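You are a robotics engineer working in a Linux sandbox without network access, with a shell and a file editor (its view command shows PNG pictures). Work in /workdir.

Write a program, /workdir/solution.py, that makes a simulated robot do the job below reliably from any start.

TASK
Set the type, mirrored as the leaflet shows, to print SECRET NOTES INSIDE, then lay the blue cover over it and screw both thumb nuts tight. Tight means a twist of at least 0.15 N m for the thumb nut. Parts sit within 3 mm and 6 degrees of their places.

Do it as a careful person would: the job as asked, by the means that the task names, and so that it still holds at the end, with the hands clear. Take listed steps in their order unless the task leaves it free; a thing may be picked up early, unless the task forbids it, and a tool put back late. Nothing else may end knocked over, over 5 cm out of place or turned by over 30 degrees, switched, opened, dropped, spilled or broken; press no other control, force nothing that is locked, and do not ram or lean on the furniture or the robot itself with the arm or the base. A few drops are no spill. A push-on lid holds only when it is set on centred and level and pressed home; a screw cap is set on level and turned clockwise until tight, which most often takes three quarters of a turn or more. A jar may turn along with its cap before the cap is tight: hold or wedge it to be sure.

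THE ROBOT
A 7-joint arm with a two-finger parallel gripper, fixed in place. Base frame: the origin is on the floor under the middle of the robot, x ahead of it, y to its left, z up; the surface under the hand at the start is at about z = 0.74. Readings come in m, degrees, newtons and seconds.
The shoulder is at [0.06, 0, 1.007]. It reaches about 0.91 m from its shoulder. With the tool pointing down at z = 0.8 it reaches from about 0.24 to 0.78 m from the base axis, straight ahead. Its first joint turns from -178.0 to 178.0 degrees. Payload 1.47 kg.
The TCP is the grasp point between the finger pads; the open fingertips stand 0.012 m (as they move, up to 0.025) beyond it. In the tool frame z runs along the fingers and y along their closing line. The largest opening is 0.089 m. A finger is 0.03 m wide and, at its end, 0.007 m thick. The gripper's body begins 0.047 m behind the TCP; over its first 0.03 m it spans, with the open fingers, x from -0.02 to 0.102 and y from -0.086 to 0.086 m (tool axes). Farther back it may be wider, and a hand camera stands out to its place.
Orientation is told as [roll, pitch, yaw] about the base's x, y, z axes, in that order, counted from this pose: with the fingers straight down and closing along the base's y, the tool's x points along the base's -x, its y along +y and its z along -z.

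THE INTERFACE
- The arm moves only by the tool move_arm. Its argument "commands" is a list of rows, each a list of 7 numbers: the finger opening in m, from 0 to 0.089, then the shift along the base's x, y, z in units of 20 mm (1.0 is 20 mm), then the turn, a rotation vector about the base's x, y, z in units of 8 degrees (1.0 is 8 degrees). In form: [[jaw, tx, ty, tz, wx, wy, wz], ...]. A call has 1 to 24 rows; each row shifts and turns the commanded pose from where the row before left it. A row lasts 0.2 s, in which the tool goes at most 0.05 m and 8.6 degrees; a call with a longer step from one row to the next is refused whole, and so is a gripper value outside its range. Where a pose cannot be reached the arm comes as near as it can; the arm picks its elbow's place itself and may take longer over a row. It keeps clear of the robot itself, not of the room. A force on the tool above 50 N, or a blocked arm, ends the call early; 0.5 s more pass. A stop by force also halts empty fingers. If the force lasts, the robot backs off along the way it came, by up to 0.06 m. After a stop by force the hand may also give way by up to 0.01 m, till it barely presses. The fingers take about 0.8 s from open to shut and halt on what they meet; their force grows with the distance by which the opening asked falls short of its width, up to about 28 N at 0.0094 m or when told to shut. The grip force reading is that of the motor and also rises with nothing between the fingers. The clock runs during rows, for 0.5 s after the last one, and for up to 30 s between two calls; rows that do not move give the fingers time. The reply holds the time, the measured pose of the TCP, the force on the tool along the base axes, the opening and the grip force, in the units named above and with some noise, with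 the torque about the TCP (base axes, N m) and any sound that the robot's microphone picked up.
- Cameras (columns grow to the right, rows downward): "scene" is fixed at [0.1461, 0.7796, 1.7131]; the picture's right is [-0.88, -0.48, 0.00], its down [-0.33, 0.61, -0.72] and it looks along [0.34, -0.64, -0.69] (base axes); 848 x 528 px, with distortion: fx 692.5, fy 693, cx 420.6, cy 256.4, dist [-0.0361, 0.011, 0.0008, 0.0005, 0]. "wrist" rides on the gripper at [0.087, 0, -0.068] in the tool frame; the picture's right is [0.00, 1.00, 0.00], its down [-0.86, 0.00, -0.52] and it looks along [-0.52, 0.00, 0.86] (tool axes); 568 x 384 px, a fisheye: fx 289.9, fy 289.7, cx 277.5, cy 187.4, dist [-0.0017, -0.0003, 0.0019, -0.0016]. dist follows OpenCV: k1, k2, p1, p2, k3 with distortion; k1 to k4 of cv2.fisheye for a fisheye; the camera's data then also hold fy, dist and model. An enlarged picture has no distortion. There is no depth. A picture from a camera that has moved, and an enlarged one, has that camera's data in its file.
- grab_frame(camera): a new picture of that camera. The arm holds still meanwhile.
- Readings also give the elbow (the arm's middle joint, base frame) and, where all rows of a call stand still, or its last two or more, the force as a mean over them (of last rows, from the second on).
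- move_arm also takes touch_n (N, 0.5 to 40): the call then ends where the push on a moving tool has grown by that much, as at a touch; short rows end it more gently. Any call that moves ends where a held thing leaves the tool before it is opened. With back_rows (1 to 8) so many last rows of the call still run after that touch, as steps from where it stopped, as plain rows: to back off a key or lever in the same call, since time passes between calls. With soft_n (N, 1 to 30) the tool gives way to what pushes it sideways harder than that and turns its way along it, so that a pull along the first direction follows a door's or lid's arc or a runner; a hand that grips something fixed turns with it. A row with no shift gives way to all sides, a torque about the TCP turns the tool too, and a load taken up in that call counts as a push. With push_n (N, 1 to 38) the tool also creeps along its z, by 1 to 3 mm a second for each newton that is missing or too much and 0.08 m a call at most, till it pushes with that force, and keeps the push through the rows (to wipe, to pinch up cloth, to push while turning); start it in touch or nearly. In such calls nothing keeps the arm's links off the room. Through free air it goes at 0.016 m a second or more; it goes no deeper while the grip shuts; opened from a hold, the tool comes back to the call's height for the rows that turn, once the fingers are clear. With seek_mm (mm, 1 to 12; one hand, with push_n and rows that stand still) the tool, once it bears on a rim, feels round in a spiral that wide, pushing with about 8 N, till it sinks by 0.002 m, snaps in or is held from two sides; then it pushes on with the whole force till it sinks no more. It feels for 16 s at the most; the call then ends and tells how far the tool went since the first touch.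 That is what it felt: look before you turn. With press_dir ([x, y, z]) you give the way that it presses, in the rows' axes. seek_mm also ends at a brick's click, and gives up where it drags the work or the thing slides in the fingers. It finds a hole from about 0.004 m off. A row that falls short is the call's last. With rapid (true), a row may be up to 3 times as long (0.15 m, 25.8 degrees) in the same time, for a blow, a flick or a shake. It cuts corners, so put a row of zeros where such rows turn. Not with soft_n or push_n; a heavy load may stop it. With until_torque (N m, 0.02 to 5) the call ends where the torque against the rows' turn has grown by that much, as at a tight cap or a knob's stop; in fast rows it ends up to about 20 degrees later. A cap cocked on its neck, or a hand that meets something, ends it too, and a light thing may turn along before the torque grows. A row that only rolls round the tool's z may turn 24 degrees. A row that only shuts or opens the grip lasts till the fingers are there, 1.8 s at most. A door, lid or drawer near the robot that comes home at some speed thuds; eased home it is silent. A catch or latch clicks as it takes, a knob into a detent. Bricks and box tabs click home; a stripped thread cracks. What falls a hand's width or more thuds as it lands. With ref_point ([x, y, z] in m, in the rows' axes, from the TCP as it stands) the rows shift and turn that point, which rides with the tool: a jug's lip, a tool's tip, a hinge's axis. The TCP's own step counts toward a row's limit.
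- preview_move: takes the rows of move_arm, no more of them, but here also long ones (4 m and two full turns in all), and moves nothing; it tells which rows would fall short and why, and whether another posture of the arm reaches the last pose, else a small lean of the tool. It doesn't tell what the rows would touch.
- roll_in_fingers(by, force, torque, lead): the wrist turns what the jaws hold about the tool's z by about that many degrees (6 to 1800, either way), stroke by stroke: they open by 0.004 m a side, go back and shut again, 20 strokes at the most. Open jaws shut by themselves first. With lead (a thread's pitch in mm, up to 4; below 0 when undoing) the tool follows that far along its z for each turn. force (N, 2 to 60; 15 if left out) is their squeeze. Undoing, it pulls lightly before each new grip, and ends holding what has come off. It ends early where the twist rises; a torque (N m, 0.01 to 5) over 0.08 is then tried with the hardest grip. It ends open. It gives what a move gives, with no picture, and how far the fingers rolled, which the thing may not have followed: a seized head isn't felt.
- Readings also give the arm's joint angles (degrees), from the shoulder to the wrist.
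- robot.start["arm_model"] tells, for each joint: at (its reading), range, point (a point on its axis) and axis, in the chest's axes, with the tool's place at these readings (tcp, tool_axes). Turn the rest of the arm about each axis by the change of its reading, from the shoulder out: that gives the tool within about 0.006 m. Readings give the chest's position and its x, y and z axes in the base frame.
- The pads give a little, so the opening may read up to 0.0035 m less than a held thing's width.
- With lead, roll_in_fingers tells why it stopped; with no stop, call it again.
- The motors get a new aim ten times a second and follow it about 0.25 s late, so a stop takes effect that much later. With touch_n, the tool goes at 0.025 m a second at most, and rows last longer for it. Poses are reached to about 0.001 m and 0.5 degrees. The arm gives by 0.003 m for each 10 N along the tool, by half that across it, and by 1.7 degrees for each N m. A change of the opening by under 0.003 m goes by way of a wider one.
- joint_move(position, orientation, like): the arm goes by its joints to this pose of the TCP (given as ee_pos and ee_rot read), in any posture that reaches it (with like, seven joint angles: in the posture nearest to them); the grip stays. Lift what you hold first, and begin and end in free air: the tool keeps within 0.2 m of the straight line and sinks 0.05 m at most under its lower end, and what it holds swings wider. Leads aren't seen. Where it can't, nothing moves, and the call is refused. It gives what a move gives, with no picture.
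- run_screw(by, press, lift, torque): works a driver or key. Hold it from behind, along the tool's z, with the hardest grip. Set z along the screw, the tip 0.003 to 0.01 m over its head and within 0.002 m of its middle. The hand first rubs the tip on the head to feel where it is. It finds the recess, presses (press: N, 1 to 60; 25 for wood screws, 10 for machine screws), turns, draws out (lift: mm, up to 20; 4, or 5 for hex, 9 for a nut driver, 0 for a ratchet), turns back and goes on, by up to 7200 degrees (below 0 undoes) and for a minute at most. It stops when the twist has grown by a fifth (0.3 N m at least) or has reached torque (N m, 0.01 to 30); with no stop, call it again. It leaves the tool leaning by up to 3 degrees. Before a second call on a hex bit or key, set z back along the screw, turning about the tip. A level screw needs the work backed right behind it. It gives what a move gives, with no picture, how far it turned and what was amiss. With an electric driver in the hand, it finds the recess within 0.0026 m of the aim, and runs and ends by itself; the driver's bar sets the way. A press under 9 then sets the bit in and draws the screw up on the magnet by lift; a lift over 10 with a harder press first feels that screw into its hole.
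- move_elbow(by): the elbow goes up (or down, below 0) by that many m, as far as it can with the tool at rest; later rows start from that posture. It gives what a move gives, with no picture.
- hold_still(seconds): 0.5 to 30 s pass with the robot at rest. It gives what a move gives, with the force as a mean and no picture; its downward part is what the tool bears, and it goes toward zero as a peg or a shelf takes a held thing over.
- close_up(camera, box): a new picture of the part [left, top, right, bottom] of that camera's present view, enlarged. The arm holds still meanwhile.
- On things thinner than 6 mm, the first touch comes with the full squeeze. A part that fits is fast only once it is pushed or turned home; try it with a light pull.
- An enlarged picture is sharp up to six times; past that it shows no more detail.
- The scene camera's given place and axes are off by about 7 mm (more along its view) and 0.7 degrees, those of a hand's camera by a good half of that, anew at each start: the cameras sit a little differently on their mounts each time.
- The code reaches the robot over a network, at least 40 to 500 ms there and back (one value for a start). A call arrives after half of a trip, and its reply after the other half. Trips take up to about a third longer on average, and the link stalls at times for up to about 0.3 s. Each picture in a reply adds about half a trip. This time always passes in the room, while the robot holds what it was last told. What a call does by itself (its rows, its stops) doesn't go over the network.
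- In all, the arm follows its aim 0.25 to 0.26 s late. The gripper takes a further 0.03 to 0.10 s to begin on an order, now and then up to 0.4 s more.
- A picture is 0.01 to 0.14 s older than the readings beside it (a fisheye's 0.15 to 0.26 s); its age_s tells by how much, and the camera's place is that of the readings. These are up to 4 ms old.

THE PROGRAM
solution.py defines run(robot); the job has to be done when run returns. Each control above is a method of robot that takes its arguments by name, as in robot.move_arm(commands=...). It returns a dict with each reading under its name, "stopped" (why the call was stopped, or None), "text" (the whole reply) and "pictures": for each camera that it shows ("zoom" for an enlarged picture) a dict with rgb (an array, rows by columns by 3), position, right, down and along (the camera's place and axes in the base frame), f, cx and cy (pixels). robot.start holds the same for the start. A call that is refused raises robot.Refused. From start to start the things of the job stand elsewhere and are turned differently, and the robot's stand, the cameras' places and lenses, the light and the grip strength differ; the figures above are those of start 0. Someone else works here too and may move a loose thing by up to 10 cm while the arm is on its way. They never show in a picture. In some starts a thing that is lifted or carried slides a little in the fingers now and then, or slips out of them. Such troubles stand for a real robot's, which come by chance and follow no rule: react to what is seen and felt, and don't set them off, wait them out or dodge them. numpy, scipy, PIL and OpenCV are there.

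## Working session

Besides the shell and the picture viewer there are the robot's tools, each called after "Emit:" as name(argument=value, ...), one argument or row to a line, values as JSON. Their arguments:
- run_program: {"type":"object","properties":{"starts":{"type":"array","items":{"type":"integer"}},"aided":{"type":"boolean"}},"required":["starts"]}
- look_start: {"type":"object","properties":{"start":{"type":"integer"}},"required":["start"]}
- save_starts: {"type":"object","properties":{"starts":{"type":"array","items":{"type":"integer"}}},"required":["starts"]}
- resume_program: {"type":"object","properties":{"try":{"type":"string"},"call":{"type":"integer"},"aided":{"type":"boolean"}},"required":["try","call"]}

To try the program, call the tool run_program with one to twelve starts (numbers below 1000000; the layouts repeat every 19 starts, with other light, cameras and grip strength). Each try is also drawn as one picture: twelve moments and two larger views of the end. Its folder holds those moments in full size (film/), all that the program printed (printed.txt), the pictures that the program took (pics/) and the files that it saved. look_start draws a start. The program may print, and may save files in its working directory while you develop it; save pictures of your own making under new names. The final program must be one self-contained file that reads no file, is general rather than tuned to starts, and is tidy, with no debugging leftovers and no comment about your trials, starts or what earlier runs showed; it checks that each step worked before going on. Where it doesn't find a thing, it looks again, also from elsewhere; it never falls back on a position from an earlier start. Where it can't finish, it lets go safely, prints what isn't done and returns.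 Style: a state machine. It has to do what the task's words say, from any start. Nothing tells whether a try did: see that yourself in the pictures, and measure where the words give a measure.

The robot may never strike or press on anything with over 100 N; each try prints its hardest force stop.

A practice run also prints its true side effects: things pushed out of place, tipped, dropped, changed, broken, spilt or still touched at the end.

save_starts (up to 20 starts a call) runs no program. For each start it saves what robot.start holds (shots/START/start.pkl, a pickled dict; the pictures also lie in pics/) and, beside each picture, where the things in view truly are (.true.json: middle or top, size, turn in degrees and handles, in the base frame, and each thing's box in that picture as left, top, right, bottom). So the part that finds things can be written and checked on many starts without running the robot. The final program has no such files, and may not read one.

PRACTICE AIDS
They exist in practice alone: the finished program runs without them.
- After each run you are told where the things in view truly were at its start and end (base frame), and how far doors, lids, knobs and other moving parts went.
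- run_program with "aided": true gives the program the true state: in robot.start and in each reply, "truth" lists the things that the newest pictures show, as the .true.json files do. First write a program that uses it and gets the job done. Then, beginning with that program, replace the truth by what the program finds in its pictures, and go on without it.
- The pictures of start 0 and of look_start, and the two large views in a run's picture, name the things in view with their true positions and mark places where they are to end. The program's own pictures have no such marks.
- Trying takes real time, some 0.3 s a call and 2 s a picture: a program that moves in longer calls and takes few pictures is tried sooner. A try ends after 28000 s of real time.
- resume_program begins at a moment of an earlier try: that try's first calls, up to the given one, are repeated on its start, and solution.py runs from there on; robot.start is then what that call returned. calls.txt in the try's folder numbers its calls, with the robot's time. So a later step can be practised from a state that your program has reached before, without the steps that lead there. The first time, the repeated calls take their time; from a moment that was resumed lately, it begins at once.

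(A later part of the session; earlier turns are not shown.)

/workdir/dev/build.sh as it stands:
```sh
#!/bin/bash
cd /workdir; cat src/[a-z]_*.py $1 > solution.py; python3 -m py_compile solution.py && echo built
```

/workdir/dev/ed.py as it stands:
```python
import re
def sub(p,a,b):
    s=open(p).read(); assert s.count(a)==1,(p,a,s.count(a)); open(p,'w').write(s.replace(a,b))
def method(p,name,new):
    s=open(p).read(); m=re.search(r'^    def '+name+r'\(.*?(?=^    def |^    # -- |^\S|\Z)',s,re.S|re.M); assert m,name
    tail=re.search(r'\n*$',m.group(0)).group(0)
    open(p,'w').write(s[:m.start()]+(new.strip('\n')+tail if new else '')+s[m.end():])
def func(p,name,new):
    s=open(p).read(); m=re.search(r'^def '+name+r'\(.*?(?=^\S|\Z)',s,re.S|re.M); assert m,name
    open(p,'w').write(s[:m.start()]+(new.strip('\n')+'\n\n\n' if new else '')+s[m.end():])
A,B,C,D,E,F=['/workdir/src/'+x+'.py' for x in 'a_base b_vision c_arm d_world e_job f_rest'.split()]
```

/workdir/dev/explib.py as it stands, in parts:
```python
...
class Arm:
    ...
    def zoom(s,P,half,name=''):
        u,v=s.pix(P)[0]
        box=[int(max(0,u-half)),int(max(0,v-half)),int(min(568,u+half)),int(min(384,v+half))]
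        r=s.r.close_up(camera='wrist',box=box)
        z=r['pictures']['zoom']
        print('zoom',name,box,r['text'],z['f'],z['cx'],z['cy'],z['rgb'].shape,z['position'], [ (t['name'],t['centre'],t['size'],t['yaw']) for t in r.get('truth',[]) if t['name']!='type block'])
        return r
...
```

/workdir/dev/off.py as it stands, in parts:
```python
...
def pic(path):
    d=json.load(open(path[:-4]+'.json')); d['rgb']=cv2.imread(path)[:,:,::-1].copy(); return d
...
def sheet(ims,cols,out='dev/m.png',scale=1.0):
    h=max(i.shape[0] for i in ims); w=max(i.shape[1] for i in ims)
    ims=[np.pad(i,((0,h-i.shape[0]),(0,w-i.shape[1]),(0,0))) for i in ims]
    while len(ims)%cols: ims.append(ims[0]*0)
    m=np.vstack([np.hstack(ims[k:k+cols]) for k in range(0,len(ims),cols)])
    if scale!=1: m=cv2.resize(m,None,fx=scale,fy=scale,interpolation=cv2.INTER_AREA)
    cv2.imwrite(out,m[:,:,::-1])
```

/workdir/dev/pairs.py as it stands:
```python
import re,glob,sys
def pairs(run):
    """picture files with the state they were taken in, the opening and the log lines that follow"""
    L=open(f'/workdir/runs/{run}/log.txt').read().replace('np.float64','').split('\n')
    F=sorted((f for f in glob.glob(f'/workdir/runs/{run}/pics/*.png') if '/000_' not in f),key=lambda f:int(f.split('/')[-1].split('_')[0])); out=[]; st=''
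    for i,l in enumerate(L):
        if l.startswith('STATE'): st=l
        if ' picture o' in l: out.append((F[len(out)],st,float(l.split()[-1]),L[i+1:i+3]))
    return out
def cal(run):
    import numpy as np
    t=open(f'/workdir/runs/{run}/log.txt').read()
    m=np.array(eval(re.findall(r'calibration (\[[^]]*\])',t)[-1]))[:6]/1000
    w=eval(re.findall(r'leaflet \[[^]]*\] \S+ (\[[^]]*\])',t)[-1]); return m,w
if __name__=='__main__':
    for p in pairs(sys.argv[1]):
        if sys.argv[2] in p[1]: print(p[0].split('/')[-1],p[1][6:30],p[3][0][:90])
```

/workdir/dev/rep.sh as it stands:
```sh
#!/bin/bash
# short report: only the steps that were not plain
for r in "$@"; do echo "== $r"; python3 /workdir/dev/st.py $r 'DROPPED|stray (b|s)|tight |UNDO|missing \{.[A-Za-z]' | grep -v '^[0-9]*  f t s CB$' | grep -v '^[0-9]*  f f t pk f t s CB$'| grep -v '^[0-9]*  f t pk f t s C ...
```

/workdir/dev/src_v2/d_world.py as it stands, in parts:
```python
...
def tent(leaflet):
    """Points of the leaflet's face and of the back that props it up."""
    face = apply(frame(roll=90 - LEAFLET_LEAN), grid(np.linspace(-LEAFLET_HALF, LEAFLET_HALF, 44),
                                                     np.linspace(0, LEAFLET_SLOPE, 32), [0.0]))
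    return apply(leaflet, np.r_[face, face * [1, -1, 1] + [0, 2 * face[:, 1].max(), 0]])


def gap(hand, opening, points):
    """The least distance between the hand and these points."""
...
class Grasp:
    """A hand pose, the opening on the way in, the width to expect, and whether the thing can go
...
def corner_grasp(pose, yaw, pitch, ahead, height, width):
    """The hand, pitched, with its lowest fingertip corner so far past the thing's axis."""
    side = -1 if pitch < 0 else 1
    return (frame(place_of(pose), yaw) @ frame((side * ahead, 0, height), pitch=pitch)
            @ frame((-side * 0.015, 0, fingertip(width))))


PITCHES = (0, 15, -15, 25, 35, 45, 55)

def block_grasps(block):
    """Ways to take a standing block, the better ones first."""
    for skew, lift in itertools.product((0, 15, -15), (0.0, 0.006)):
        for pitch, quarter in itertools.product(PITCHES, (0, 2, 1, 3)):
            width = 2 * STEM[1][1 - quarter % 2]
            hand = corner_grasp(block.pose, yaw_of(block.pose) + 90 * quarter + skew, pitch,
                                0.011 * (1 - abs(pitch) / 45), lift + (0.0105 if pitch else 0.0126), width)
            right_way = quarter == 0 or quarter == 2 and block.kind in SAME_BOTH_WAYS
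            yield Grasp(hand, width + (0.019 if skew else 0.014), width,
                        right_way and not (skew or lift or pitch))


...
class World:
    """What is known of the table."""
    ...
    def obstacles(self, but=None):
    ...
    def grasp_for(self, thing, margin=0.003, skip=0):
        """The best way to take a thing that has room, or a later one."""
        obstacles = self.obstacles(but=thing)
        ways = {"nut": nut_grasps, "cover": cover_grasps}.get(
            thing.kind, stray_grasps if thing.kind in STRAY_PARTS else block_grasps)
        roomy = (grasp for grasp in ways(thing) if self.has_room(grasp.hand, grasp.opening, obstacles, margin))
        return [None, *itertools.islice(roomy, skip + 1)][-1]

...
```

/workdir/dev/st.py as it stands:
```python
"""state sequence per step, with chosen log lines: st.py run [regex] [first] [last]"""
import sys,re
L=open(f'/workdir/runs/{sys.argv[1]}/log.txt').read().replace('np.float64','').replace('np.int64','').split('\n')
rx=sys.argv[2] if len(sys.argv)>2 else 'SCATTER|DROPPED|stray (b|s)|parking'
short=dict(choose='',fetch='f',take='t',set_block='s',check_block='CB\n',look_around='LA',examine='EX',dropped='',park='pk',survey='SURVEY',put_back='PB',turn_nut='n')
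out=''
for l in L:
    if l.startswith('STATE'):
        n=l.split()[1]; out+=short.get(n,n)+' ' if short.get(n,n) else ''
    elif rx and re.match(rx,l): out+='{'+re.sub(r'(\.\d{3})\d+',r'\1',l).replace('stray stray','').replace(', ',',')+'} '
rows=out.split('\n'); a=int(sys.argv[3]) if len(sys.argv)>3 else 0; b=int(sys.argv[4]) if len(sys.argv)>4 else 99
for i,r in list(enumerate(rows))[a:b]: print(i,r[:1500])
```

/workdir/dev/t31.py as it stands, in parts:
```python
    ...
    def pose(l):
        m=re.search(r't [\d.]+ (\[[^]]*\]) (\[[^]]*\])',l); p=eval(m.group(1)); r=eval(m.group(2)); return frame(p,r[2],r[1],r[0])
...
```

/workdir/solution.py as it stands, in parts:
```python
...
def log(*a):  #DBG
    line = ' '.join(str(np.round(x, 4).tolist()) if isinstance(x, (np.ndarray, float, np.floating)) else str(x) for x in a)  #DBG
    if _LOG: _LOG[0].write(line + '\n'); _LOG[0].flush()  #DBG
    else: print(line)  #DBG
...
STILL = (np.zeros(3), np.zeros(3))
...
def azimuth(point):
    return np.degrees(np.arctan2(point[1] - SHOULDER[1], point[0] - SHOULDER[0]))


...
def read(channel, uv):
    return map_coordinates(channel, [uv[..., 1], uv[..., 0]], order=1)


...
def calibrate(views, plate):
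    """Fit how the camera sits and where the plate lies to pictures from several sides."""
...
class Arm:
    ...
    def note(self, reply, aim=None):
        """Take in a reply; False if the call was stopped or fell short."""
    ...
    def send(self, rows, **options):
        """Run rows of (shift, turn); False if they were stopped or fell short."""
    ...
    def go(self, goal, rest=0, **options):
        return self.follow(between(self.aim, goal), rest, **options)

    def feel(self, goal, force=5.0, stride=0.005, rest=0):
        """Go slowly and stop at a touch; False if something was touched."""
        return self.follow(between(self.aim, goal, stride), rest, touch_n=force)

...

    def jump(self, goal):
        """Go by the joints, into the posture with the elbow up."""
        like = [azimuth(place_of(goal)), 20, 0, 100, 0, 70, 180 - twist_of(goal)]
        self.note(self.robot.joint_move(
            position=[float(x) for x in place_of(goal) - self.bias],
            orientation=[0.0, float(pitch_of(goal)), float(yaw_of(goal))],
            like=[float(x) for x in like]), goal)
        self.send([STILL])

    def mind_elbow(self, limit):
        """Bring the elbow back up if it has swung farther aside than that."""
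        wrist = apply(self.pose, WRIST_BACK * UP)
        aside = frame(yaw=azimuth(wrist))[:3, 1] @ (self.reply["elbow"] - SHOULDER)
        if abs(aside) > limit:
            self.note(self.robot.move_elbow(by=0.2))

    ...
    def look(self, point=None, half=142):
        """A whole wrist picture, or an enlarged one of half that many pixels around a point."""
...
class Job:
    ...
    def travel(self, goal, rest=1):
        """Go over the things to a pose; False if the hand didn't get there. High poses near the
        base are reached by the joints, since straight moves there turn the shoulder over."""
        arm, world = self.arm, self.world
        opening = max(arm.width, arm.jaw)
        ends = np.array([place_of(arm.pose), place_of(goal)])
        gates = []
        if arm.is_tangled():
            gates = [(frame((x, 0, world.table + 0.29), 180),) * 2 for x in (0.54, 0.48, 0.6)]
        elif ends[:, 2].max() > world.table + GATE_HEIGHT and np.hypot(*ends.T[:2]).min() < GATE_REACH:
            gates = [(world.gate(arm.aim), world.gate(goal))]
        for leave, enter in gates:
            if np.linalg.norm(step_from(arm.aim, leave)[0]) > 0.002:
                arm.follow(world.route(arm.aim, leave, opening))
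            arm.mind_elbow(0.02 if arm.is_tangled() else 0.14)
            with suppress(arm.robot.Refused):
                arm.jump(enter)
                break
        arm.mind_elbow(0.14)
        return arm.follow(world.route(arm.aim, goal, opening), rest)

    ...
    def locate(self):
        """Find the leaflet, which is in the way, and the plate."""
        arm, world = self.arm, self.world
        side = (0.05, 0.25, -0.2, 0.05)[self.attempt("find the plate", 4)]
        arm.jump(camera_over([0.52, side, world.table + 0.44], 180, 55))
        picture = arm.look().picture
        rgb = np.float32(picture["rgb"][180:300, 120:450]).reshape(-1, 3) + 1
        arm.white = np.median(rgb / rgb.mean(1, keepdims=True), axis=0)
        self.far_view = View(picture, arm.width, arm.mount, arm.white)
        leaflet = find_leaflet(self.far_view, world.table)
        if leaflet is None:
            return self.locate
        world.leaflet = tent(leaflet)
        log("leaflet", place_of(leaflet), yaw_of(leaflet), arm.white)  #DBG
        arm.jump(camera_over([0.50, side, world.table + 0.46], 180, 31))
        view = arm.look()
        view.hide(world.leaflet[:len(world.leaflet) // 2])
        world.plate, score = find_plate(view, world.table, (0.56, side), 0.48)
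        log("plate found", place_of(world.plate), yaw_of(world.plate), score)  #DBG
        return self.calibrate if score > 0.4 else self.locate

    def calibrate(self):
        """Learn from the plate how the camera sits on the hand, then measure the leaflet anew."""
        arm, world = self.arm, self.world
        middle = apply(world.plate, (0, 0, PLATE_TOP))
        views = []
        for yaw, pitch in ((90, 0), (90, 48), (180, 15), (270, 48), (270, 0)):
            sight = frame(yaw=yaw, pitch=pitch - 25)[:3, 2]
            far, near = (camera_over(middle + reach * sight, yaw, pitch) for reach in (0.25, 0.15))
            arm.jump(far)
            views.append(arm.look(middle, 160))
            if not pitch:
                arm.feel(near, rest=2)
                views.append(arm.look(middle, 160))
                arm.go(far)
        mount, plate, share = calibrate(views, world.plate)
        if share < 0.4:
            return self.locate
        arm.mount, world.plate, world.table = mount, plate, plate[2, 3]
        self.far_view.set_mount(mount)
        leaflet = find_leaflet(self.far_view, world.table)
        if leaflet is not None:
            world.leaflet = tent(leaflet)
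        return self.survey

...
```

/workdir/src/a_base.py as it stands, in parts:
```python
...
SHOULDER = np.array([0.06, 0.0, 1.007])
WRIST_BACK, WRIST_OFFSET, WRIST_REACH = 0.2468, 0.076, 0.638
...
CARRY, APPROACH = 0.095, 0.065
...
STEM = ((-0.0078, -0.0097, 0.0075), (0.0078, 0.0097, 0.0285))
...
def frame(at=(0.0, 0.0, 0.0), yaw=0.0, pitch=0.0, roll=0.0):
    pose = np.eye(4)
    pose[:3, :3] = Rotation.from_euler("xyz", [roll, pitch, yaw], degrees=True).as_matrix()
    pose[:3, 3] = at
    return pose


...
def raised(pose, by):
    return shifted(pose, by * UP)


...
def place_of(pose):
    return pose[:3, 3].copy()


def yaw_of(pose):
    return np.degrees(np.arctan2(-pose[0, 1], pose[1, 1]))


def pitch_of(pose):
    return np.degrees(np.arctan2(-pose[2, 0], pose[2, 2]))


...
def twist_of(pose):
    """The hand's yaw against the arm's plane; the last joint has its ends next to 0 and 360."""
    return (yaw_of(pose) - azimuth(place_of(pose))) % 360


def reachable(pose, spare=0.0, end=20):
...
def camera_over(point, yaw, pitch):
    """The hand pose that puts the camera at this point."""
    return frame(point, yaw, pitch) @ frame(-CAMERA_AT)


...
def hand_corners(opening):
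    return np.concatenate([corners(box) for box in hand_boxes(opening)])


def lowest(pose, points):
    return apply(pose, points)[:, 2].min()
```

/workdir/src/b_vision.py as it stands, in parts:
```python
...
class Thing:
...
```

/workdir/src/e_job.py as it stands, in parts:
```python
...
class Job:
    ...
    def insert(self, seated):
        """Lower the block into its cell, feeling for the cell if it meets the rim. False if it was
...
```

```bash
cd /workdir; cat > dev/t60.py <<'E'
import sys; sys.path.insert(0,'dev')
from off import *
import itertools
def ways(block,skews,pitches):
    for skew, lift in itertools.product(skews, (0.0, 0.006)):
        for pitch, quarter in itertools.product(pitches, (0, 2, 1, 3)):
            width = 2 * STEM[1][1 - quarter % 2]
            hand = corner_grasp(block.pose, yaw_of(block.pose) + 90 * quarter + skew, pitch,
                                0.011 * (1 - abs(pitch) / 45), lift + (0.0105 if pitch else 0.0126), width)
            yield Grasp(hand, width + (0.019 if skew else 0.014), width,False)
w=World(); w.plate=frame((0.57,-0.07,0.74),-90); w.leaflet=tent(frame((0.7862,-0.0911,0.74),-90.8))
obs=w.obstacles()
th=Thing('S',frame((0.8596,0.165,0.74),-71.4))
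for g in ways(th,(0,15,-15,30,-30,45),(25,35,45,55,65,72)):
    h=g.hand
    if all(reachable(raised(h,b)) for b in (0,.02,APPROACH)):
        print(round(yaw_of(h)),round(pitch_of(h)),round(h[2,3],4),'low',round(lowest(h,hand_corners(0.03))-0.74,4),'leaf',[round(gap(raised(h,b),g.opening,w.leaflet),4) for b in (0,.02,APPROACH)])
E
python3 dev/t60.py
```

```text
-161 35 0.7799 low 0.011 leaf [np.float64(0.0), np.float64(0.0), np.float64(0.0043)]
-161 45 0.7791 low 0.011 leaf [np.float64(0.0), np.float64(0.0), np.float64(0.0072)]
-161 55 0.7774 low 0.0109 leaf [np.float64(0.0), np.float64(0.0), np.float64(0.0061)]
-161 65 0.7748 low 0.0108 leaf [np.float64(0.0), np.float64(0.0), np.float64(0.0055)]
-161 72 0.7726 low 0.0031 leaf [np.float64(0.0), np.float64(0.0), np.float64(0.0046)]
-161 35 0.7859 low 0.017 leaf [np.float64(0.0), np.float64(0.0), np.float64(0.0054)]
-161 45 0.7851 low 0.017 leaf [np.float64(0.0), np.float64(0.0), np.float64(0.0075)]
-161 55 0.7834 low 0.0169 leaf [np.float64(0.0), np.float64(0.0), np.float64(0.0072)]
-161 65 0.7808 low 0.0168 leaf [np.float64(0.0), np.float64(0.0), np.float64(0.0061)]
-161 72 0.7786 low 0.0091 leaf [np.float64(0.0), np.float64(0.0), np.float64(0.0055)]
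-146 35 0.7799 low 0.011 leaf [np.float64(0.0), np.float64(0.0), np.float64(0.0)]
-146 45 0.7791 low 0.011 leaf [np.float64(0.0), np.float64(0.0), np.float64(0.0)]
-146 55 0.7774 low 0.0109 leaf [np.float64(0.0), np.float64(0.0), np.float64(0.0)]
-146 65 0.7748 low 0.0108 leaf [np.float64(0.0), np.float64(0.0), np.float64(0.0)]
-146 72 0.7726 low 0.0031 leaf [np.float64(0.0), np.float64(0.0), np.float64(0.0)]
-146 35 0.7859 low 0.017 leaf [np.float64(0.0), np.float64(0.0), np.float64(0.0)]
-146 45 0.7851 low 0.017 leaf [np.float64(0.0), np.float64(0.0), np.float64(0.0)]
-146 55 0.7834 low 0.0169 leaf [np.float64(0.0), np.float64(0.0), np.float64(0.0)]
-146 65 0.7808 low 0.0168 leaf [np.float64(0.0), np.float64(0.0), np.float64(0.0)]
-146 72 0.7786 low 0.0091 leaf [np.float64(0.0), np.float64(0.0), np.float64(0.0)]
-176 35 0.7799 low 0.011 leaf [np.float64(0.0), np.float64(0.0), np.float64(0.0097)]
-176 45 0.7791 low 0.011 leaf [np.float64(0.0), np.float64(0.0011), np.float64(0.0095)]
-176 55 0.7774 low 0.0109 leaf [np.float64(0.0), np.float64(0.0061), np.float64(0.0095)]
-176 65 0.7748 low 0.0108 leaf [np.float64(0.0), np.float64(0.0065), np.float64(0.0094)]
-176 72 0.7726 low 0.0031 leaf [np.float64(0.0), np.float64(0.0048), np.float64(0.0091)]
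-176 35 0.7859 low 0.017 leaf [np.float64(0.0), np.float64(0.0), np.float64(0.0098)]
-176 45 0.7851 low 0.017 leaf [np.float64(0.0), np.float64(0.0052), np.float64(0.0098)]
-176 55 0.7834 low 0.0169 leaf [np.float64(0.0), np.float64(0.0083), np.float64(0.0096)]
-176 65 0.7808 low 0.0168 leaf [np.float64(0.0), np.float64(0.008), np.float64(0.0095)]
-176 72 0.7786 low 0.0091 leaf [np.float64(0.0), np.float64(0.0067), np.float64(0.0095)]
-131 45 0.7791 low 0.011 leaf [np.float64(0.0), np.float64(0.0), np.float64(0.0)]
-131 55 0.7774 low 0.0109 leaf [np.float64(0.0), np.float64(0.0), np.float64(0.0)]
-131 65 0.7748 low 0.0108 leaf [np.float64(0.0), np.float64(0.0), np.float64(0.0)]
-131 72 0.7726 low 0.0031 leaf [np.float64(0.0), np.float64(0.0), np.float64(0.0)]
-131 35 0.7859 low 0.017 leaf [np.float64(0.0), np.float64(0.0), np.float64(0.0)]
-131 45 0.7851 low 0.017 leaf [np.float64(0.0), np.float64(0.0), np.float64(0.0)]
-131 55 0.7834 low 0.0169 leaf [np.float64(0.0), np.float64(0.0), np.float64(0.0)]
-131 65 0.7808 low 0.0168 leaf [np.float64(0.0), np.float64(0.0), np.float64(0.0)]
-131 72 0.7786 low 0.0091 leaf [np.float64(0.0), np.float64(0.0), np.float64(0.0)]
169 35 0.7799 low 0.011 leaf [np.float64(0.0), np.float64(0.0061), np.float64(0.0104)]
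169 45 0.7791 low 0.011 leaf [np.float64(0.0043), np.float64(0.0132), np.float64(0.0111)]
169 55 0.7774 low 0.0109 leaf [np.float64(0.008), np.float64(0.0147), np.float64(0.0111)]
169 65 0.7748 low 0.0108 leaf [np.float64(0.0089), np.float64(0.0148), np.float64(0.0113)]
169 72 0.7726 low 0.0031 leaf [np.float64(0.006), np.float64(0.0156), np.float64(0.0119)]
169 35 0.7859 low 0.017 leaf [np.float64(0.0006), np.float64(0.0095), np.float64(0.0102)]
169 45 0.7851 low 0.017 leaf [np.float64(0.006), np.float64(0.0137), np.float64(0.0102)]
169 55 0.7834 low 0.0169 leaf [np.float64(0.011), np.float64(0.0138), np.float64(0.0107)]
169 65 0.7808 low 0.0168 leaf [np.float64(0.0117), np.float64(0.0147), np.float64(0.012)]
169 72 0.7786 low 0.0091 leaf [np.float64(0.0097), np.float64(0.0147), np.float64(0.0126)]
154 45 0.7791 low 0.011 leaf [np.float64(0.0127), np.float64(0.0133), np.float64(0.0091)]
154 55 0.7774 low 0.0109 leaf [np.float64(0.0198), np.float64(0.0159), np.float64(0.012)]
154 65 0.7748 low 0.0108 leaf [np.float64(0.0207), np.float64(0.0171), np.float64(0.0153)]
154 72 0.7726 low 0.0031 leaf [np.float64(0.02), np.float64(0.0176), np.float64(0.0167)]
154 45 0.7851 low 0.017 leaf [np.float64(0.0125), np.float64(0.014), np.float64(0.011)]
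154 55 0.7834 low 0.0169 leaf [np.float64(0.0184), np.float64(0.0155), np.float64(0.0139)]
154 65 0.7808 low 0.0168 leaf [np.float64(0.0198), np.float64(0.0156), np.float64(0.0168)]
154 72 0.7786 low 0.0091 leaf [np.float64(0.0202), np.float64(0.016), np.float64(0.017)]
```

```bash
cd /workdir; cp -r src dev/src_v3; python3 - <<'E'
import sys; sys.path.insert(0,'dev'); from ed import *
sub(D,"itertools.product((0, 15, -15), (0.0, 0.006))","itertools.product((0, 15, -15, 30, -30, 45), (0.0, 0.006))")
sub(D,"PITCHES = (0, 15, -15, 25, 35, 45, 55)","PITCHES = (0, 15, -15, 25, 35, 45, 55, 65)")
E
cat > dev/t61.py <<'E'
import sys; sys.path.insert(0,'dev')
from off import *
w=World(); w.plate=frame((0.55,-0.0,0.74),-90); w.leaflet=tent(frame((0.79,0,0.74),-90))
kind=sys.argv[1]
ys=np.arange(0.17,0.40,0.02)
print('     ',' '.join('%3d'%round(y*100) for y in ys))
for x in np.arange(0.96,0.74,-0.02):
    row=[]
    for y in ys:
        if x>0.775 and y<0.225: row.append('  .'); continue
        n=0
        for yaw in ((0,22,45,67) if kind!='nut' else (0,)):
            th=Thing(kind,frame((x,y,0.74),yaw))
            n+=bool(w.grasp_for(th,0.0005))
        row.append('%3d'%n)
    print('%.2f '%x,' '.join(row),flush=True)
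E
python3 dev/t61.py S & python3 dev/t61.py nut > dev/o.txt; wait; cat dev/o.txt
```

```text
       17  19  21  23  25  27  29  31  33  35  37  39
0.96    .   .   .   0   0   0   0   0   0   0   0   0
0.94    .   .   .   0   0   0   0   0   0   0   0   0
0.92    .   .   .   0   0   0   0   0   0   0   0   0
0.90    .   .   .   0   0   0   0   0   0   0   0   0
0.88    .   .   .   0   0   0   4   4   0   0   0   0
0.86    .   .   .   0   2   4   4   4   4   4   0   0
0.84    .   .   .   0   3   4   4   4   4   4   4   4
0.82    .   .   .   0   4   4   4   4   4   4   4   4
0.80    .   .   .   4   4   4   4   4   4   4   4   4
0.78    .   .   .   4   4   4   4   4   4   4   4   4
0.76    4   4   4   4   4   4   4   4   4   4   4   4
       17  19  21  23  25  27  29  31  33  35  37  39
0.96    .   .   .   0   0   0   0   0   0   0   0   0
0.94    .   .   .   0   0   0   0   0   0   0   0   0
0.92    .   .   .   0   0   0   0   0   0   0   0   0
0.90    .   .   .   0   0   0   0   0   0   0   0   0
0.88    .   .   .   0   0   0   1   1   0   0   0   0
0.86    .   .   .   0   0   1   1   1   1   1   1   0
0.84    .   .   .   0   1   1   1   1   1   1   1   1
0.82    .   .   .   0   1   1   1   1   1   1   1   1
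0.80    .   .   .   1   1   1   1   1   1   1   1   1
0.78    .   .   .   1   1   1   1   1   1   1   1   1
0.76    1   1   1   1   1   1   1   1   1   1   1   1
```

```bash
cd /workdir; cat > dev/t62.py <<'E'
import sys; sys.path.insert(0,'dev')
from off import *
def reach(pose):
    axis = pose[:3, 2]
    flange = place_of(pose) + WRIST_BACK * axis - SHOULDER
    along = flange @ axis
    return np.hypot(along,np.linalg.norm(flange - along * axis) - WRIST_OFFSET)
for px,py in ((0.52,0.278),(0.57,0.28),(0.57,0.08),(0.574,-0.114),(0.57,-0.3),(0.6,0.35)):
    middle=np.array([px,py,0.755]); print(px,py)
    for yaw, pitch in ((90, 0), (90, 48),(90,36),(90,24),(120,48), (180, 15), (270, 48), (270, 0)):
        sight = frame(yaw=yaw, pitch=pitch - 25)[:3, 2]
        far, near = (camera_over(middle + r * sight, yaw, pitch) for r in (0.25, 0.15))
        print('  ',yaw,pitch,place_of(far).round(3),reachable(far),round(reach(far),3),round(twist_of(far)),'near',round(reach(near),3))
E
python3 dev/t62.py; cat dev/t53.py
```

```text
0.52 0.278
   90 0 [0.52  0.259 0.914] True 0.477 61 near 0.478
   90 48 [0.52  0.383 0.875] False 0.672 50 near 0.638
   90 36 [0.52  0.356 0.895] True 0.623 52 near 0.598
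   90 24 [0.52  0.325 0.908] True 0.572 55 near 0.557
   120 48 [0.467 0.369 0.875] True 0.547 78 near 0.527
   180 15 [0.497 0.278 0.913] True 0.412 148 near 0.379
   270 48 [0.52  0.173 0.875] True 0.386 249 near 0.389
   270 0 [0.52  0.297 0.914] True 0.496 237 near 0.454
0.57 0.28
   90 0 [0.57  0.261 0.914] True 0.52 63 near 0.521
   90 48 [0.57  0.385 0.875] False 0.704 53 near 0.672
   90 36 [0.57  0.358 0.895] False 0.657 55 near 0.634
   90 24 [0.57  0.327 0.908] True 0.609 57 near 0.595
   120 48 [0.517 0.371 0.875] True 0.574 81 near 0.557
   180 15 [0.547 0.28  0.913] True 0.452 150 near 0.42
   270 48 [0.57  0.175 0.875] True 0.435 251 near 0.439
   270 0 [0.57  0.299 0.914] True 0.538 240 near 0.499
0.57 0.08
   90 0 [0.57  0.061 0.914] True 0.464 83 near 0.449
   90 48 [0.57  0.185 0.875] True 0.564 70 near 0.539
   90 36 [0.57  0.158 0.895] True 0.531 73 near 0.511
   90 24 [0.57  0.127 0.908] True 0.502 76 near 0.486
   120 48 [0.517 0.171 0.875] True 0.419 99 near 0.413
   180 15 [0.547 0.08  0.913] True 0.379 171 near 0.342
   270 48 [ 0.57  -0.025  0.875] True 0.481 273 near 0.466
   270 0 [0.57  0.099 0.914] True 0.469 259 near 0.442
0.574 -0.114
   90 0 [ 0.574 -0.133  0.914] True 0.48 105 near 0.45
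   90 48 [ 0.574 -0.009  0.875] True 0.471 91 near 0.459
   90 36 [ 0.574 -0.036  0.895] True 0.459 94 near 0.446
   90 24 [ 0.574 -0.067  0.908] True 0.457 97 near 0.44
   120 48 [ 0.521 -0.023  0.875] True 0.32 123 near 0.335
   180 15 [ 0.551 -0.114  0.913] True 0.39 193 near 0.353
   270 48 [ 0.574 -0.219  0.875] True 0.589 293 near 0.562
   270 0 [ 0.574 -0.095  0.914] True 0.472 280 near 0.46
0.57 -0.3
   90 0 [ 0.57  -0.319  0.914] True 0.548 122 near 0.508
   90 48 [ 0.57  -0.195  0.875] True 0.435 111 near 0.441
   90 36 [ 0.57  -0.222  0.895] True 0.447 114 near 0.444
   90 24 [ 0.57  -0.253  0.908] True 0.472 116 near 0.457
   120 48 [ 0.517 -0.209  0.875] True 0.302 145 near 0.34
   180 15 [ 0.547 -0.3    0.913] True 0.463 212 near 0.432
   270 48 [ 0.57  -0.405  0.875] False 0.72 308 near 0.687
   270 0 [ 0.57  -0.281  0.914] True 0.529 299 near 0.531
0.6 0.35
   90 0 [0.6   0.331 0.914] True 0.578 59 near 0.584
   90 48 [0.6   0.455 0.875] False 0.777 50 near 0.744
   90 36 [0.6   0.428 0.895] False 0.728 52 near 0.705
   90 24 [0.6   0.397 0.908] False 0.677 54 near 0.664
   120 48 [0.547 0.441 0.875] False 0.649 78 near 0.631
   180 15 [0.577 0.35  0.913] True 0.515 146 near 0.486
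   270 48 [0.6   0.245 0.875] True 0.469 246 near 0.478
   270 0 [0.6   0.369 0.914] True 0.598 236 near 0.559
import sys,re,time; sys.path.insert(0,'dev')
from off import *
from pairs import *
for run in sys.argv[1:]:
    A=pairs(run); P=[p for p in A if 'calibrate' in p[1]][:7]
    t=open(f'runs/{run}/log.txt').read(); m=re.search(r'plate found (\[[^]]*\]) (\S+)',t); plate=frame(eval(m.group(1)),float(m.group(2)))
    t0=time.time(); print(run); S.log=lambda *a:log(*a[:3])
    calibrate([view(f,op) for f,_,op,_ in P],plate); print(round(time.time()-t0,1),'s')
```

```bash
cd /workdir; python3 - <<'E'
import sys; sys.path.insert(0,'dev'); from ed import *
method(C,'jump','''    def jump(self, goal):
        """Go by the joints, into the posture with the elbow up; False if there is no way."""
        like = [azimuth(place_of(goal)), 20, 0, 100, 0, 70, 180 - twist_of(goal)]
        try:
            reply = self.robot.joint_move(
                position=[float(x) for x in place_of(goal) - self.bias],
                orientation=[0.0, float(pitch_of(goal)), float(yaw_of(goal))],
                like=[float(x) for x in like])
        except self.robot.Refused:
            log("JUMP REFUSED", place_of(goal), yaw_of(goal), pitch_of(goal))  #DBG
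            return False
        self.note(reply, goal)
        self.send([STILL])
        return True
''')
sub(E,'''            with suppress(arm.robot.Refused):
                arm.jump(enter)
                break
''','''            if arm.jump(enter):
                break
''')
sub(E,'''        arm.jump(camera_over([0.52, side, world.table + 0.44], 180, 55))
''','''        if not arm.jump(camera_over([0.52, side, world.table + 0.44], 180, 55)):
            return self.locate
''')
sub(E,'''        arm.jump(camera_over([0.50, side, world.table + 0.46], 180, 31))
''','''        if not arm.jump(camera_over([0.50, side, world.table + 0.46], 180, 31)):
            return self.locate
''')
sub(E,'''        for yaw, pitch in ((90, 0), (90, 48), (180, 15), (270, 48), (270, 0)):
            sight = frame(yaw=yaw, pitch=pitch - 25)[:3, 2]
            far, near = (camera_over(middle + reach * sight, yaw, pitch) for reach in (0.25, 0.15))
            arm.jump(far)
            views.append(arm.look(middle, 160))
            if not pitch:
                arm.feel(near, rest=2)
                views.append(arm.look(middle, 160))
                arm.go(far)
        mount, plate, share = calibrate(views, world.plate)
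''','''        for side, pitch in ((90, 0), (90, 48), (180, 15), (270, 48), (270, 0)):
            for yaw in np.linspace(side, 180, 10):
                sight = frame(yaw=yaw, pitch=pitch - 25)[:3, 2]
                far, near = (camera_over(middle + reach * sight, yaw, pitch) for reach in (0.25, 0.15))
                if reachable(far, -0.015) and arm.jump(far):
                    views.append(arm.look(middle, 160))
                    if not pitch:
                        arm.feel(near, rest=2)
                        views.append(arm.look(middle, 160))
                        arm.go(far)
                    break
        if len(views) < 5:
            return self.locate
        mount, plate, share = calibrate(views, world.plate)
''')
E
grep -n "def method" -A12 dev/ed.py | head -30; sh dev/build.sh; python3 -c "import ast;ast.parse(open('solution.py').read())"; W=260 sh dev/rep.sh 028_start17 028_start18 | cut -c1-260 | head -70
```

```text
4:def method(p,name,new):
5-    s=open(p).read(); m=re.search(r'^    def '+name+r'\(.*?(?=^    def |^    # -- |^\S|\Z)',s,re.S|re.M); assert m,name
6-    tail=re.search(r'\n*$',m.group(0)).group(0)
7-    open(p,'w').write(s[:m.start()]+(new.strip('\n')+tail if new else '')+s[m.end():])
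8-def func(p,name,new):
9-    s=open(p).read(); m=re.search(r'^def '+name+r'\(.*?(?=^\S|\Z)',s,re.S|re.M); assert m,name
10-    open(p,'w').write(s[:m.start()]+(new.strip('\n')+'\n\n\n' if new else '')+s[m.end():])
11-A,B,C,D,E,F=['/workdir/src/'+x+'.py' for x in 'a_base b_vision c_arm d_world e_job f_rest'.split()]
built
== 028_start17
0 locate calibrate SURVEY f t LA EX EX f t pk f t s CB
2  f t s s CB
9  f t s s CB
10  f t s s CB
11  f t s PB {DROPPED I} LA EX f t s CB
14  f f t pk f t s PB {DROPPED I} LA f t s CB
17  check_type f t LA EX f t carry_cover lay_cover check_cover f t start_nut thread_nut n n n n n n tighten_nut {tight False 0.000 120.0} n tighten_nut {tight True 0.000 2.0} f t start_nut thread_nut n n n n n n n tighten_nut {tight False -0.0 120.0} n tighten
== 028_start18
0 locate calibrate SURVEY f t s CB
12  f t LA EX f t pk f t s CB
17  check_type f t carry_cover lay_cover check_cover f t start_nut thread_nut n n n n n n tighten_nut {tight False -0.000 120.0} n tighten_nut {tight True 0.000 49.0} f t start_nut thread_nut n n n n n n n tighten_nut {tight False 0.000 120.0} n tighten_nut {t
```

```bash
cd /workdir; python3 - <<'E'
import re
for run in ('028_start17','028_start18'):
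    L=open(f'runs/{run}/log.txt').read().split('\n')
    idx=[i for i,l in enumerate(L) if l.startswith('STATE')]
    for a,b,c in zip(idx,idx[1:],idx[2:]):
        if L[a].startswith('STATE take') and L[b].startswith('STATE look_around'):
            print(run); print('\n'.join(x[:330] for x in L[a-3:b+1])); print()
E
```

```text
028_start17
   #72 t 159.3 [0.5651, -0.2176, 0.8441] [0.0, 0.1, 164.7] e [-0.6, 1.1, 0.7] F [0.4, 0.5, -0.3] Tz 0.01 w 0.0327 q [-16, 23, -9, 108, 4, 49, -11]
   #73 picture off [0.1, -0.2, 0.0] opening 0.0327
seen [('S', 0.5623, -0.2174, np.float64(164.5), 0.968), ('S', 0.6122, -0.203, np.float64(-9.3), 0.98)]
STATE take 208 ('S', [0.5623, -0.2174, 0.7404], 165)
grasp [0.5662, -0.2185, 0.7784] 164.5462 -0.0 True None 0.0194 0.0334
   #74 t 163.5 [0.5648, -0.2191, 0.7803] [0.0, 0.2, 164.7] e [-1.3, -0.6, -0.1] F [0.7, -0.3, 0.2] Tz -0.01 w 0.0327 q [-16, 30, -8, 109, 6, 41, -12]
   #75 t 164.7 [0.5663, -0.2191, 0.779] [0.2, -0.1, 164.4] e [-0.7, -0.9, -0.2] F [-0.1, -0.4, 0.0] Tz 0.0 w 0.0327 q [-16, 30, -8, 109, 6, 41, -12]
   #76 t 166.0 [0.566, -0.219, 0.7789] [0.2, -0.1, 164.4] e [-1.0, -0.8, -0.3] F [-0.3, 0.4, -0.8] Tz 0.01 w 0.0 q [-16, 30, -8, 109, 6, 41, -12]
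   #77 t 167.3 [0.566, -0.219, 0.7788] [0.2, -0.1, 164.4] e [-1.0, -0.8, -0.4] F [-0.1, -0.1, -0.4] Tz 0.0 w 0.0327 q [-16, 30, -8, 109, 6, 41, -12]
   #78 t 168.6 [0.5663, -0.2179, 0.8357] [0.2, -0.1, 164.4] e [-0.7, 0.3, 0.3] F [-0.1, -0.6, 1.6] Tz -0.03 w 0.0327 q [-15, 24, -9, 108, 4, 48, -11]
STATE look_around 215 ('S', [0.5623, -0.2174, 0.7404], 165)

028_start17
   #565 picture off [0.2, 0.1, 0.9] opening 0.0557
cover [0.726, 0.1154, 0.7527] -87.0433 0.1902 0.7191 178
cover [0.5706, 0.0798, 0.7559] -89.8466 0.0 0.0 22
STATE take 1127 ('cover', [0.726, 0.1154, 0.7527], -87)
grasp [0.7309, 0.0215, 0.7702] -87.0433 -0.0 True None 0.042 0.056
   #566 t 1092.6 [0.7313, 0.0189, 0.7742] [0.0, 0.4, -86.8] e [0.0, 0.0, 0.0] F [-0.3, 0.2, 0.8] Tz 0.03 w 0.0557 q [-5, 54, 10, 70, -9, 58, -87] stopped in row 13: the force on the tool changed by as much as was asked; the commanded pose now lies on the row's line, as far along as the tool got
   #567 t 1093.5 [0.7313, 0.0189, 0.7742] [0.0, 0.4, -86.8] e [0.0, 0.0, 0.0] F [-0.2, -0.2, 0.5] Tz 0.01 w 0.0557 q [-5, 54, 10, 70, -9, 58, -87]
   #568 t 1094.8 [0.7318, 0.0207, 0.8348] [0.1, 0.4, -86.8] e [0.5, 1.8, -0.6] F [0.2, -0.3, 0.0] Tz 0.0 w 0.0557 q [-5, 49, 11, 68, -9, 64, -87]
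STATE look_around 1131 ('cover', [0.726, 0.1154, 0.7527], -87)

028_start18
   #351 t 733.1 [0.7682, -0.1206, 0.8461] [-0.5, 15.0, 90.1] e [1.1, 0.8, 1.5] F [0.1, -0.3, -1.0] Tz -0.01 w 0.0328 q [4, 63, -24, 45, 6, 72, 82]
   #352 picture off [0.0, 0.0, 0.3] opening 0.0328
seen [('N', 0.7667, -0.1217, np.float64(90.0), 0.977)]
STATE take 776 ('N', [0.7667, -0.1217, 0.7406], 90)
grasp [0.7667, -0.1223, 0.7796] 89.9834 15.0 False None 0.0194 0.0334
   #353 t 737.4 [0.7688, -0.1236, 0.782] [-0.5, 15.0, 90.1] e [2.1, -1.3, 0.4] F [1.2, -1.0, 0.7] Tz 0.0 w 0.0328 q [4, 67, -23, 48, 7, 65, 82]
   #354 t 738.6 [0.7671, -0.1223, 0.7804] [0.0, 15.3, 89.7] e [1.7, -0.9, 0.3] F [0.1, -0.2, 0.2] Tz 0.01 w 0.0328 q [5, 67, -23, 48, 6, 66, 83]
   #355 t 739.9 [0.7677, -0.121, 0.7801] [0.2, 14.8, 90.3] e [2.5, 0.4, 0.5] F [-0.2, 0.6, -0.2] Tz 0.0 w 0.0328 q [4, 67, -23, 47, 7, 66, 82]
   #356 t 741.2 [0.766, -0.1225, 0.7806] [-0.2, 14.9, 89.8] e [1.4, -0.3, 1.3] F [0.5, -0.4, 0.0] Tz -0.02 w 0.0328 q [5, 66, -23, 49, 7, 65, 83]
   #357 t 742.7 [0.7661, -0.1225, 0.7808] [-0.2, 14.9, 89.8] e [1.5, -0.3, 1.5] F [0.3, 0.7, 0.1] Tz -0.03 w 0.0 q [5, 66, -23, 49, 7, 65, 83]
   #358 t 744.2 [0.7661, -0.1225, 0.7807] [-0.2, 14.9, 89.8] e [1.5, -0.3, 1.4] F [0.3, 0.2, 0.3] Tz -0.02 w 0.0327 q [5, 66, -23, 49, 7, 65, 83]
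   #359 t 745.7 [0.7661, -0.1218, 0.8386] [-0.5, 14.9, 89.8] e [1.5, 0.4, 3.0] F [0.4, 0.8, 0.0] Tz 0.02 w 0.0327 q [5, 62, -23, 48, 6, 70, 82]
STATE look_around 782 ('N', [0.7667, -0.1217, 0.7406], 90)
```

```bash
cd /workdir; awk '/#568 t/{p=1} p{print; n++} n>48{exit}' runs/028_start17/log.txt | cut -c1-250
```

```text
   #568 t 1094.8 [0.7318, 0.0207, 0.8348] [0.1, 0.4, -86.8] e [0.5, 1.8, -0.6] F [0.2, -0.3, 0.0] Tz 0.0 w 0.0557 q [-5, 49, 11, 68, -9, 64, -87]
STATE look_around 1131 ('cover', [0.726, 0.1154, 0.7527], -87)
   #569 t 1098.5 [0.6564, 0.2143, 0.9711] [-0.1, 24.9, 179.8] e [0.1, -1.1, -1.3] F [0.5, 0.7, -0.7] Tz 0.01 w 0.0883 q [25, 16, -4, 104, -13, 37, 31]
   #570 picture off [-0.0, 0.4, -0.1] opening 0.0883
cover [0.7268, 0.1158, 0.7519] -87.0262 0.437 0.9459 296
cover [0.7268, 0.1158, 0.7519] -87.0253 0.4377 0.9459 296
cover [0.7268, 0.1158, 0.7519] -87.0263 0.437 0.9459 296
cover [0.7268, 0.1158, 0.7519] -87.0255 0.4382 0.9459 296
cover [0.5706, 0.0798, 0.7559] -89.8466 0.0 0.0 87
   #571 t 1105.8 [0.5496, 0.1807, 0.9724] [0.0, 24.8, -179.7] e [-1.5, 0.0, 0.2] F [0.7, 0.0, -0.1] Tz -0.03 w 0.0887 q [26, -4, -4, 129, -17, 33, 35]
   #572 t 1107.4 [0.4671, 0.0797, 0.9627] [-0.3, 40.0, 179.8] e [-0.8, -0.1, -0.2] F [-0.1, 0.0, -0.1] Tz -0.01 w 0.0884 q [23, -30, -16, 160, -53, 14, 54]
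   #573 t 1108.3 [0.4677, 0.0797, 0.963] [-0.2, 39.9, 179.8] e [-0.2, -0.1, 0.1] F [0.0, -0.3, 0.2] Tz -0.01 w 0.0884 q [23, -30, -16, 160, -53, 15, 54]
   #574 t 1109.6 [0.4677, 0.0797, 0.963] [-0.2, 39.9, 179.8] e [-0.2, -0.1, 0.1] F [0.6, -0.6, 0.1] Tz -0.01 w 0.0884 q [23, -30, -16, 160, -53, 15, 54]
   #575 picture off [0.1, -0.1, -0.4] opening 0.0884
plate [570.4742, 79.6853] -89.8982 share 1.0
seen [('nut', 0.5405, 0.3056, np.float64(-0.0), 0.528)]
seen [('nut', 0.4843, -0.0939, np.float64(-0.0), 0.528), ('nut', 0.5368, 0.304, np.float64(-0.0), 0.431)]
blobs [[0.7598, 0.0345, 0.7554]]
STATE choose 1158 ('cover', [0.726, 0.1154, 0.7527], -87)
STATE examine 1158 ('cover', [0.726, 0.1154, 0.7527], -87)
   #576 t 1122.3 [0.5697, 0.1078, 0.9107] [0.0, 24.9, -179.7] e [-0.2, 0.3, 0.2] F [0.7, 0.1, -0.1] Tz 0.02 w 0.0886 q [10, 1, 3, 135, -15, 20, 25]
   #577 t 1123.2 [0.5697, 0.1074, 0.9106] [0.0, 24.9, -179.7] e [-0.2, -0.1, 0.1] F [0.7, 0.5, 0.1] Tz 0.02 w 0.0886 q [10, 1, 3, 135, -15, 20, 25]
   #578 t 1124.9 [0.6612, 0.1249, 0.8609] [0.0, 24.9, -179.7] e [1.2, 0.4, -1.6] F [-0.2, 0.5, -0.8] Tz -0.02 w 0.0886 q [8, 22, 4, 116, -19, 18, 28]
   #579 picture off [-0.3, -0.6, -0.2] opening 0.0886
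   #580 t 1127.2 [0.7602, 0.0347, 0.8616] [0.0, 25.0, 179.9] e [0.2, 0.2, -0.8] F [0.0, -0.4, -0.1] Tz 0.0 w 0.0884 q [-4, 36, 8, 93, -12, 26, 12]
   #581 picture off [0.1, 0.4, -0.1] opening 0.0884
   #582 t 1129.4 [0.658, -0.0543, 0.8606] [0.0, 25.0, 179.9] e [-2.0, 1.1, -1.9] F [-0.9, 0.0, -0.2] Tz -0.03 w 0.0884 q [-19, 20, 14, 120, -6, 15, -2]
   #583 picture off [0.1, -0.3, -0.1] opening 0.0884
seen []
seen []
seen []
stray fits [('b', 0.504, 20), ('b', 0.595, 10), ('b', 0.609, 12), ('b', 0.59, 26), ('b', 0.612, 9), ('b', 0.629, 13), ('b', 0.595, 11), ('b', 0.588, 11), ('n', 0.691, 101), ('n', 0.69, 101)]
STATE choose 1183 ('cover', [0.726, 0.1154, 0.7527], -87)
STATE fetch 1183 ('cover', [0.7268, 0.1158, 0.7519], -87)
   #584 t 1144.6 [0.732, 0.0158, 0.8351] [0.0, 11.8, -87.2] e [0.0, -0.8, 0.0] F [-0.3, 0.7, -0.3] Tz -0.02 w 0.0556 q [-23, 55, 35, 66, -17, 67, -86]
   #585 picture off [-0.1, -0.1, 0.3] opening 0.0556
cover [0.7259, 0.1156, 0.7521] -86.9763 0.1137 0.717 212
cover [0.5705, 0.0797, 0.7559] -89.8982 0.0 0.0 42
STATE take 1191 ('cover', [0.7259, 0.1156, 0.7521], -87)
grasp [0.7311, 0.0165, 0.7707] -86.9763 12.0 True None 0.042 0.056
   #586 t 1149.1 [0.7314, 0.0153, 0.7735] [0.0, 11.9, -87.2] e [0.3, -1.2, 0.9] F [0.5, 0.7, 0.4] Tz -0.02 w 0.0556 q [-23, 60, 35, 68, -21, 61, -86]
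   #587 t 1150.2 [0.7313, 0.0157, 0.7724] [0.1, 11.8, -86.8] e [0.3, -1.6, 1.5] F [-1.0, -1.7, 1.9] Tz -0.04 w 0.0556 q [-23, 60, 35, 68, -21, 60, -86]
   #588 t 1151.3 [0.7313, 0.0159, 0.7722] [0.3, 12.2, -87.0] e [0.4, -1.9, 2.3] F [-0.7, -3.1, 2.6] Tz -0.09 w 0.0556 q [-24, 60, 35, 68, -20, 60, -86]
   #589 t 1152.4 [0.7311, 0.0162, 0.7722] [0.3, 12.0, -87.2] e [0.3, -1.9, 3.3] F [0.1, -2.9, 3.8] Tz -0.09 w 0.0561 q [-24, 60, 35, 68, -21, 60, -86]
   #590 t 1154.2 [0.7325, 0.0168, 0.7746] [0.3, 11.8, -87.2] e [1.7, -1.3, 5.7] F [-1.4, -1.6, 6.9] Tz -0.05 w 0.0422 q [-23, 60, 35, 68, -21, 60, -86]
STATE carry_cover 1196 ('cover', [0.7259, 0.1156, 0.7521], -87)
   #591 t 1156.3 [0.5685, -0.0186, 0.8521] [-0.3, 11.8, -89.9] e [-2.2, 1.2, 0.7] F [-0.9, 0.2, -1.4] Tz 0.02 w 0.0422 q [-49, 23, 46, 116, -6, 49, -91]
   #592 t 1158.8 [0.5709, -0.0205, 0.8217] [-0.2, 11.8, -89.9] e [0.2, -0.7, 0.3] F [0.1, -0.7, -1.3] Tz 0.02 w 0.0422 q [-47, 27, 44, 117, -9, 45, -90]
   #593 picture off [-0.0, 0.1, 0.1] opening 0.0422
```

```bash
cd /workdir; cat > dev/t63.py <<'E'
import sys; sys.path.insert(0,'dev')
from off import *; from pairs import *
import glob
run='028_start17'
fs=sorted(glob.glob(f'runs/{run}/pics/*zoom.png'))
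sel=[f for f in fs if 563<=int(os.path.basename(f)[:3])<=600]
print(sel)
ims=[cv2.resize(pic(f)['rgb'],(400,400)) for f in sel[:8]]
sheet(ims,4)
E
python3 dev/t63.py
```

```text
['runs/028_start17/pics/563_zoom.png', 'runs/028_start17/pics/565_zoom.png', 'runs/028_start17/pics/574_zoom.png', 'runs/028_start17/pics/580_zoom.png', 'runs/028_start17/pics/582_zoom.png', 'runs/028_start17/pics/593_zoom.png', 'runs/028_start17/pics/600_zoom.png']
```

View /workdir/dev/m.png

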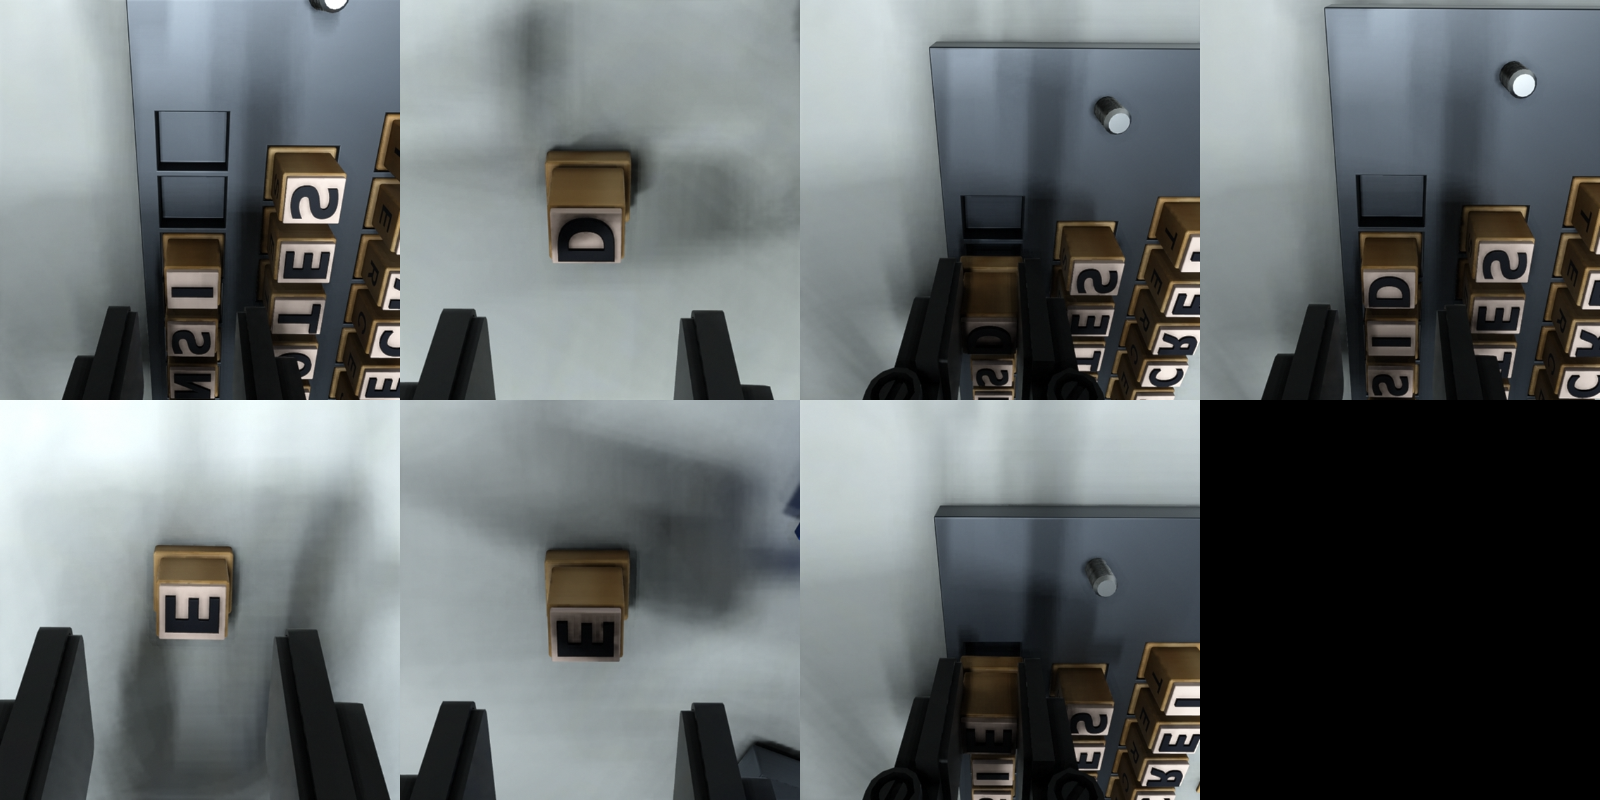

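```bash
cd /workdir; cat > dev/t63.py <<'E'
import sys; sys.path.insert(0,'dev')
from off import *; from pairs import *
run='028_start17'
A=pairs(run)
k=[i for i,p in enumerate(A) if 'cover' in p[1]]
sel=A[k[0]+1:k[0]+9]
for p in sel: print(p[:3])
ims=[cv2.resize(pic(p[0])['rgb'],(400,400)) for p in sel]
sheet(ims,4)
E
python3 dev/t63.py
```

```text
('/workdir/runs/028_start17/pics/621_zoom.png', "STATE look_around 1131 ('cover', [0.726, 0.1154, 0.7527], -87)", 0.0883)
('/workdir/runs/028_start17/pics/626_zoom.png', "STATE look_around 1131 ('cover', [0.726, 0.1154, 0.7527], -87)", 0.0884)
('/workdir/runs/028_start17/pics/630_zoom.png', "STATE examine 1158 ('cover', [0.726, 0.1154, 0.7527], -87)", 0.0886)
('/workdir/runs/028_start17/pics/633_zoom.png', "STATE examine 1158 ('cover', [0.726, 0.1154, 0.7527], -87)", 0.0884)
('/workdir/runs/028_start17/pics/635_zoom.png', "STATE examine 1158 ('cover', [0.726, 0.1154, 0.7527], -87)", 0.0884)
('/workdir/runs/028_start17/pics/637_zoom.png', "STATE fetch 1183 ('cover', [0.7268, 0.1158, 0.7519], -87)", 0.0556)
('/workdir/runs/028_start17/pics/645_zoom.png', "STATE carry_cover 1196 ('cover', [0.7259, 0.1156, 0.7521], -87)", 0.0422)
('/workdir/runs/028_start17/pics/647_zoom.png', "STATE lay_cover 1202 ('cover', [0.7259, 0.1156, 0.7521], -87)", 0.0422)
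```

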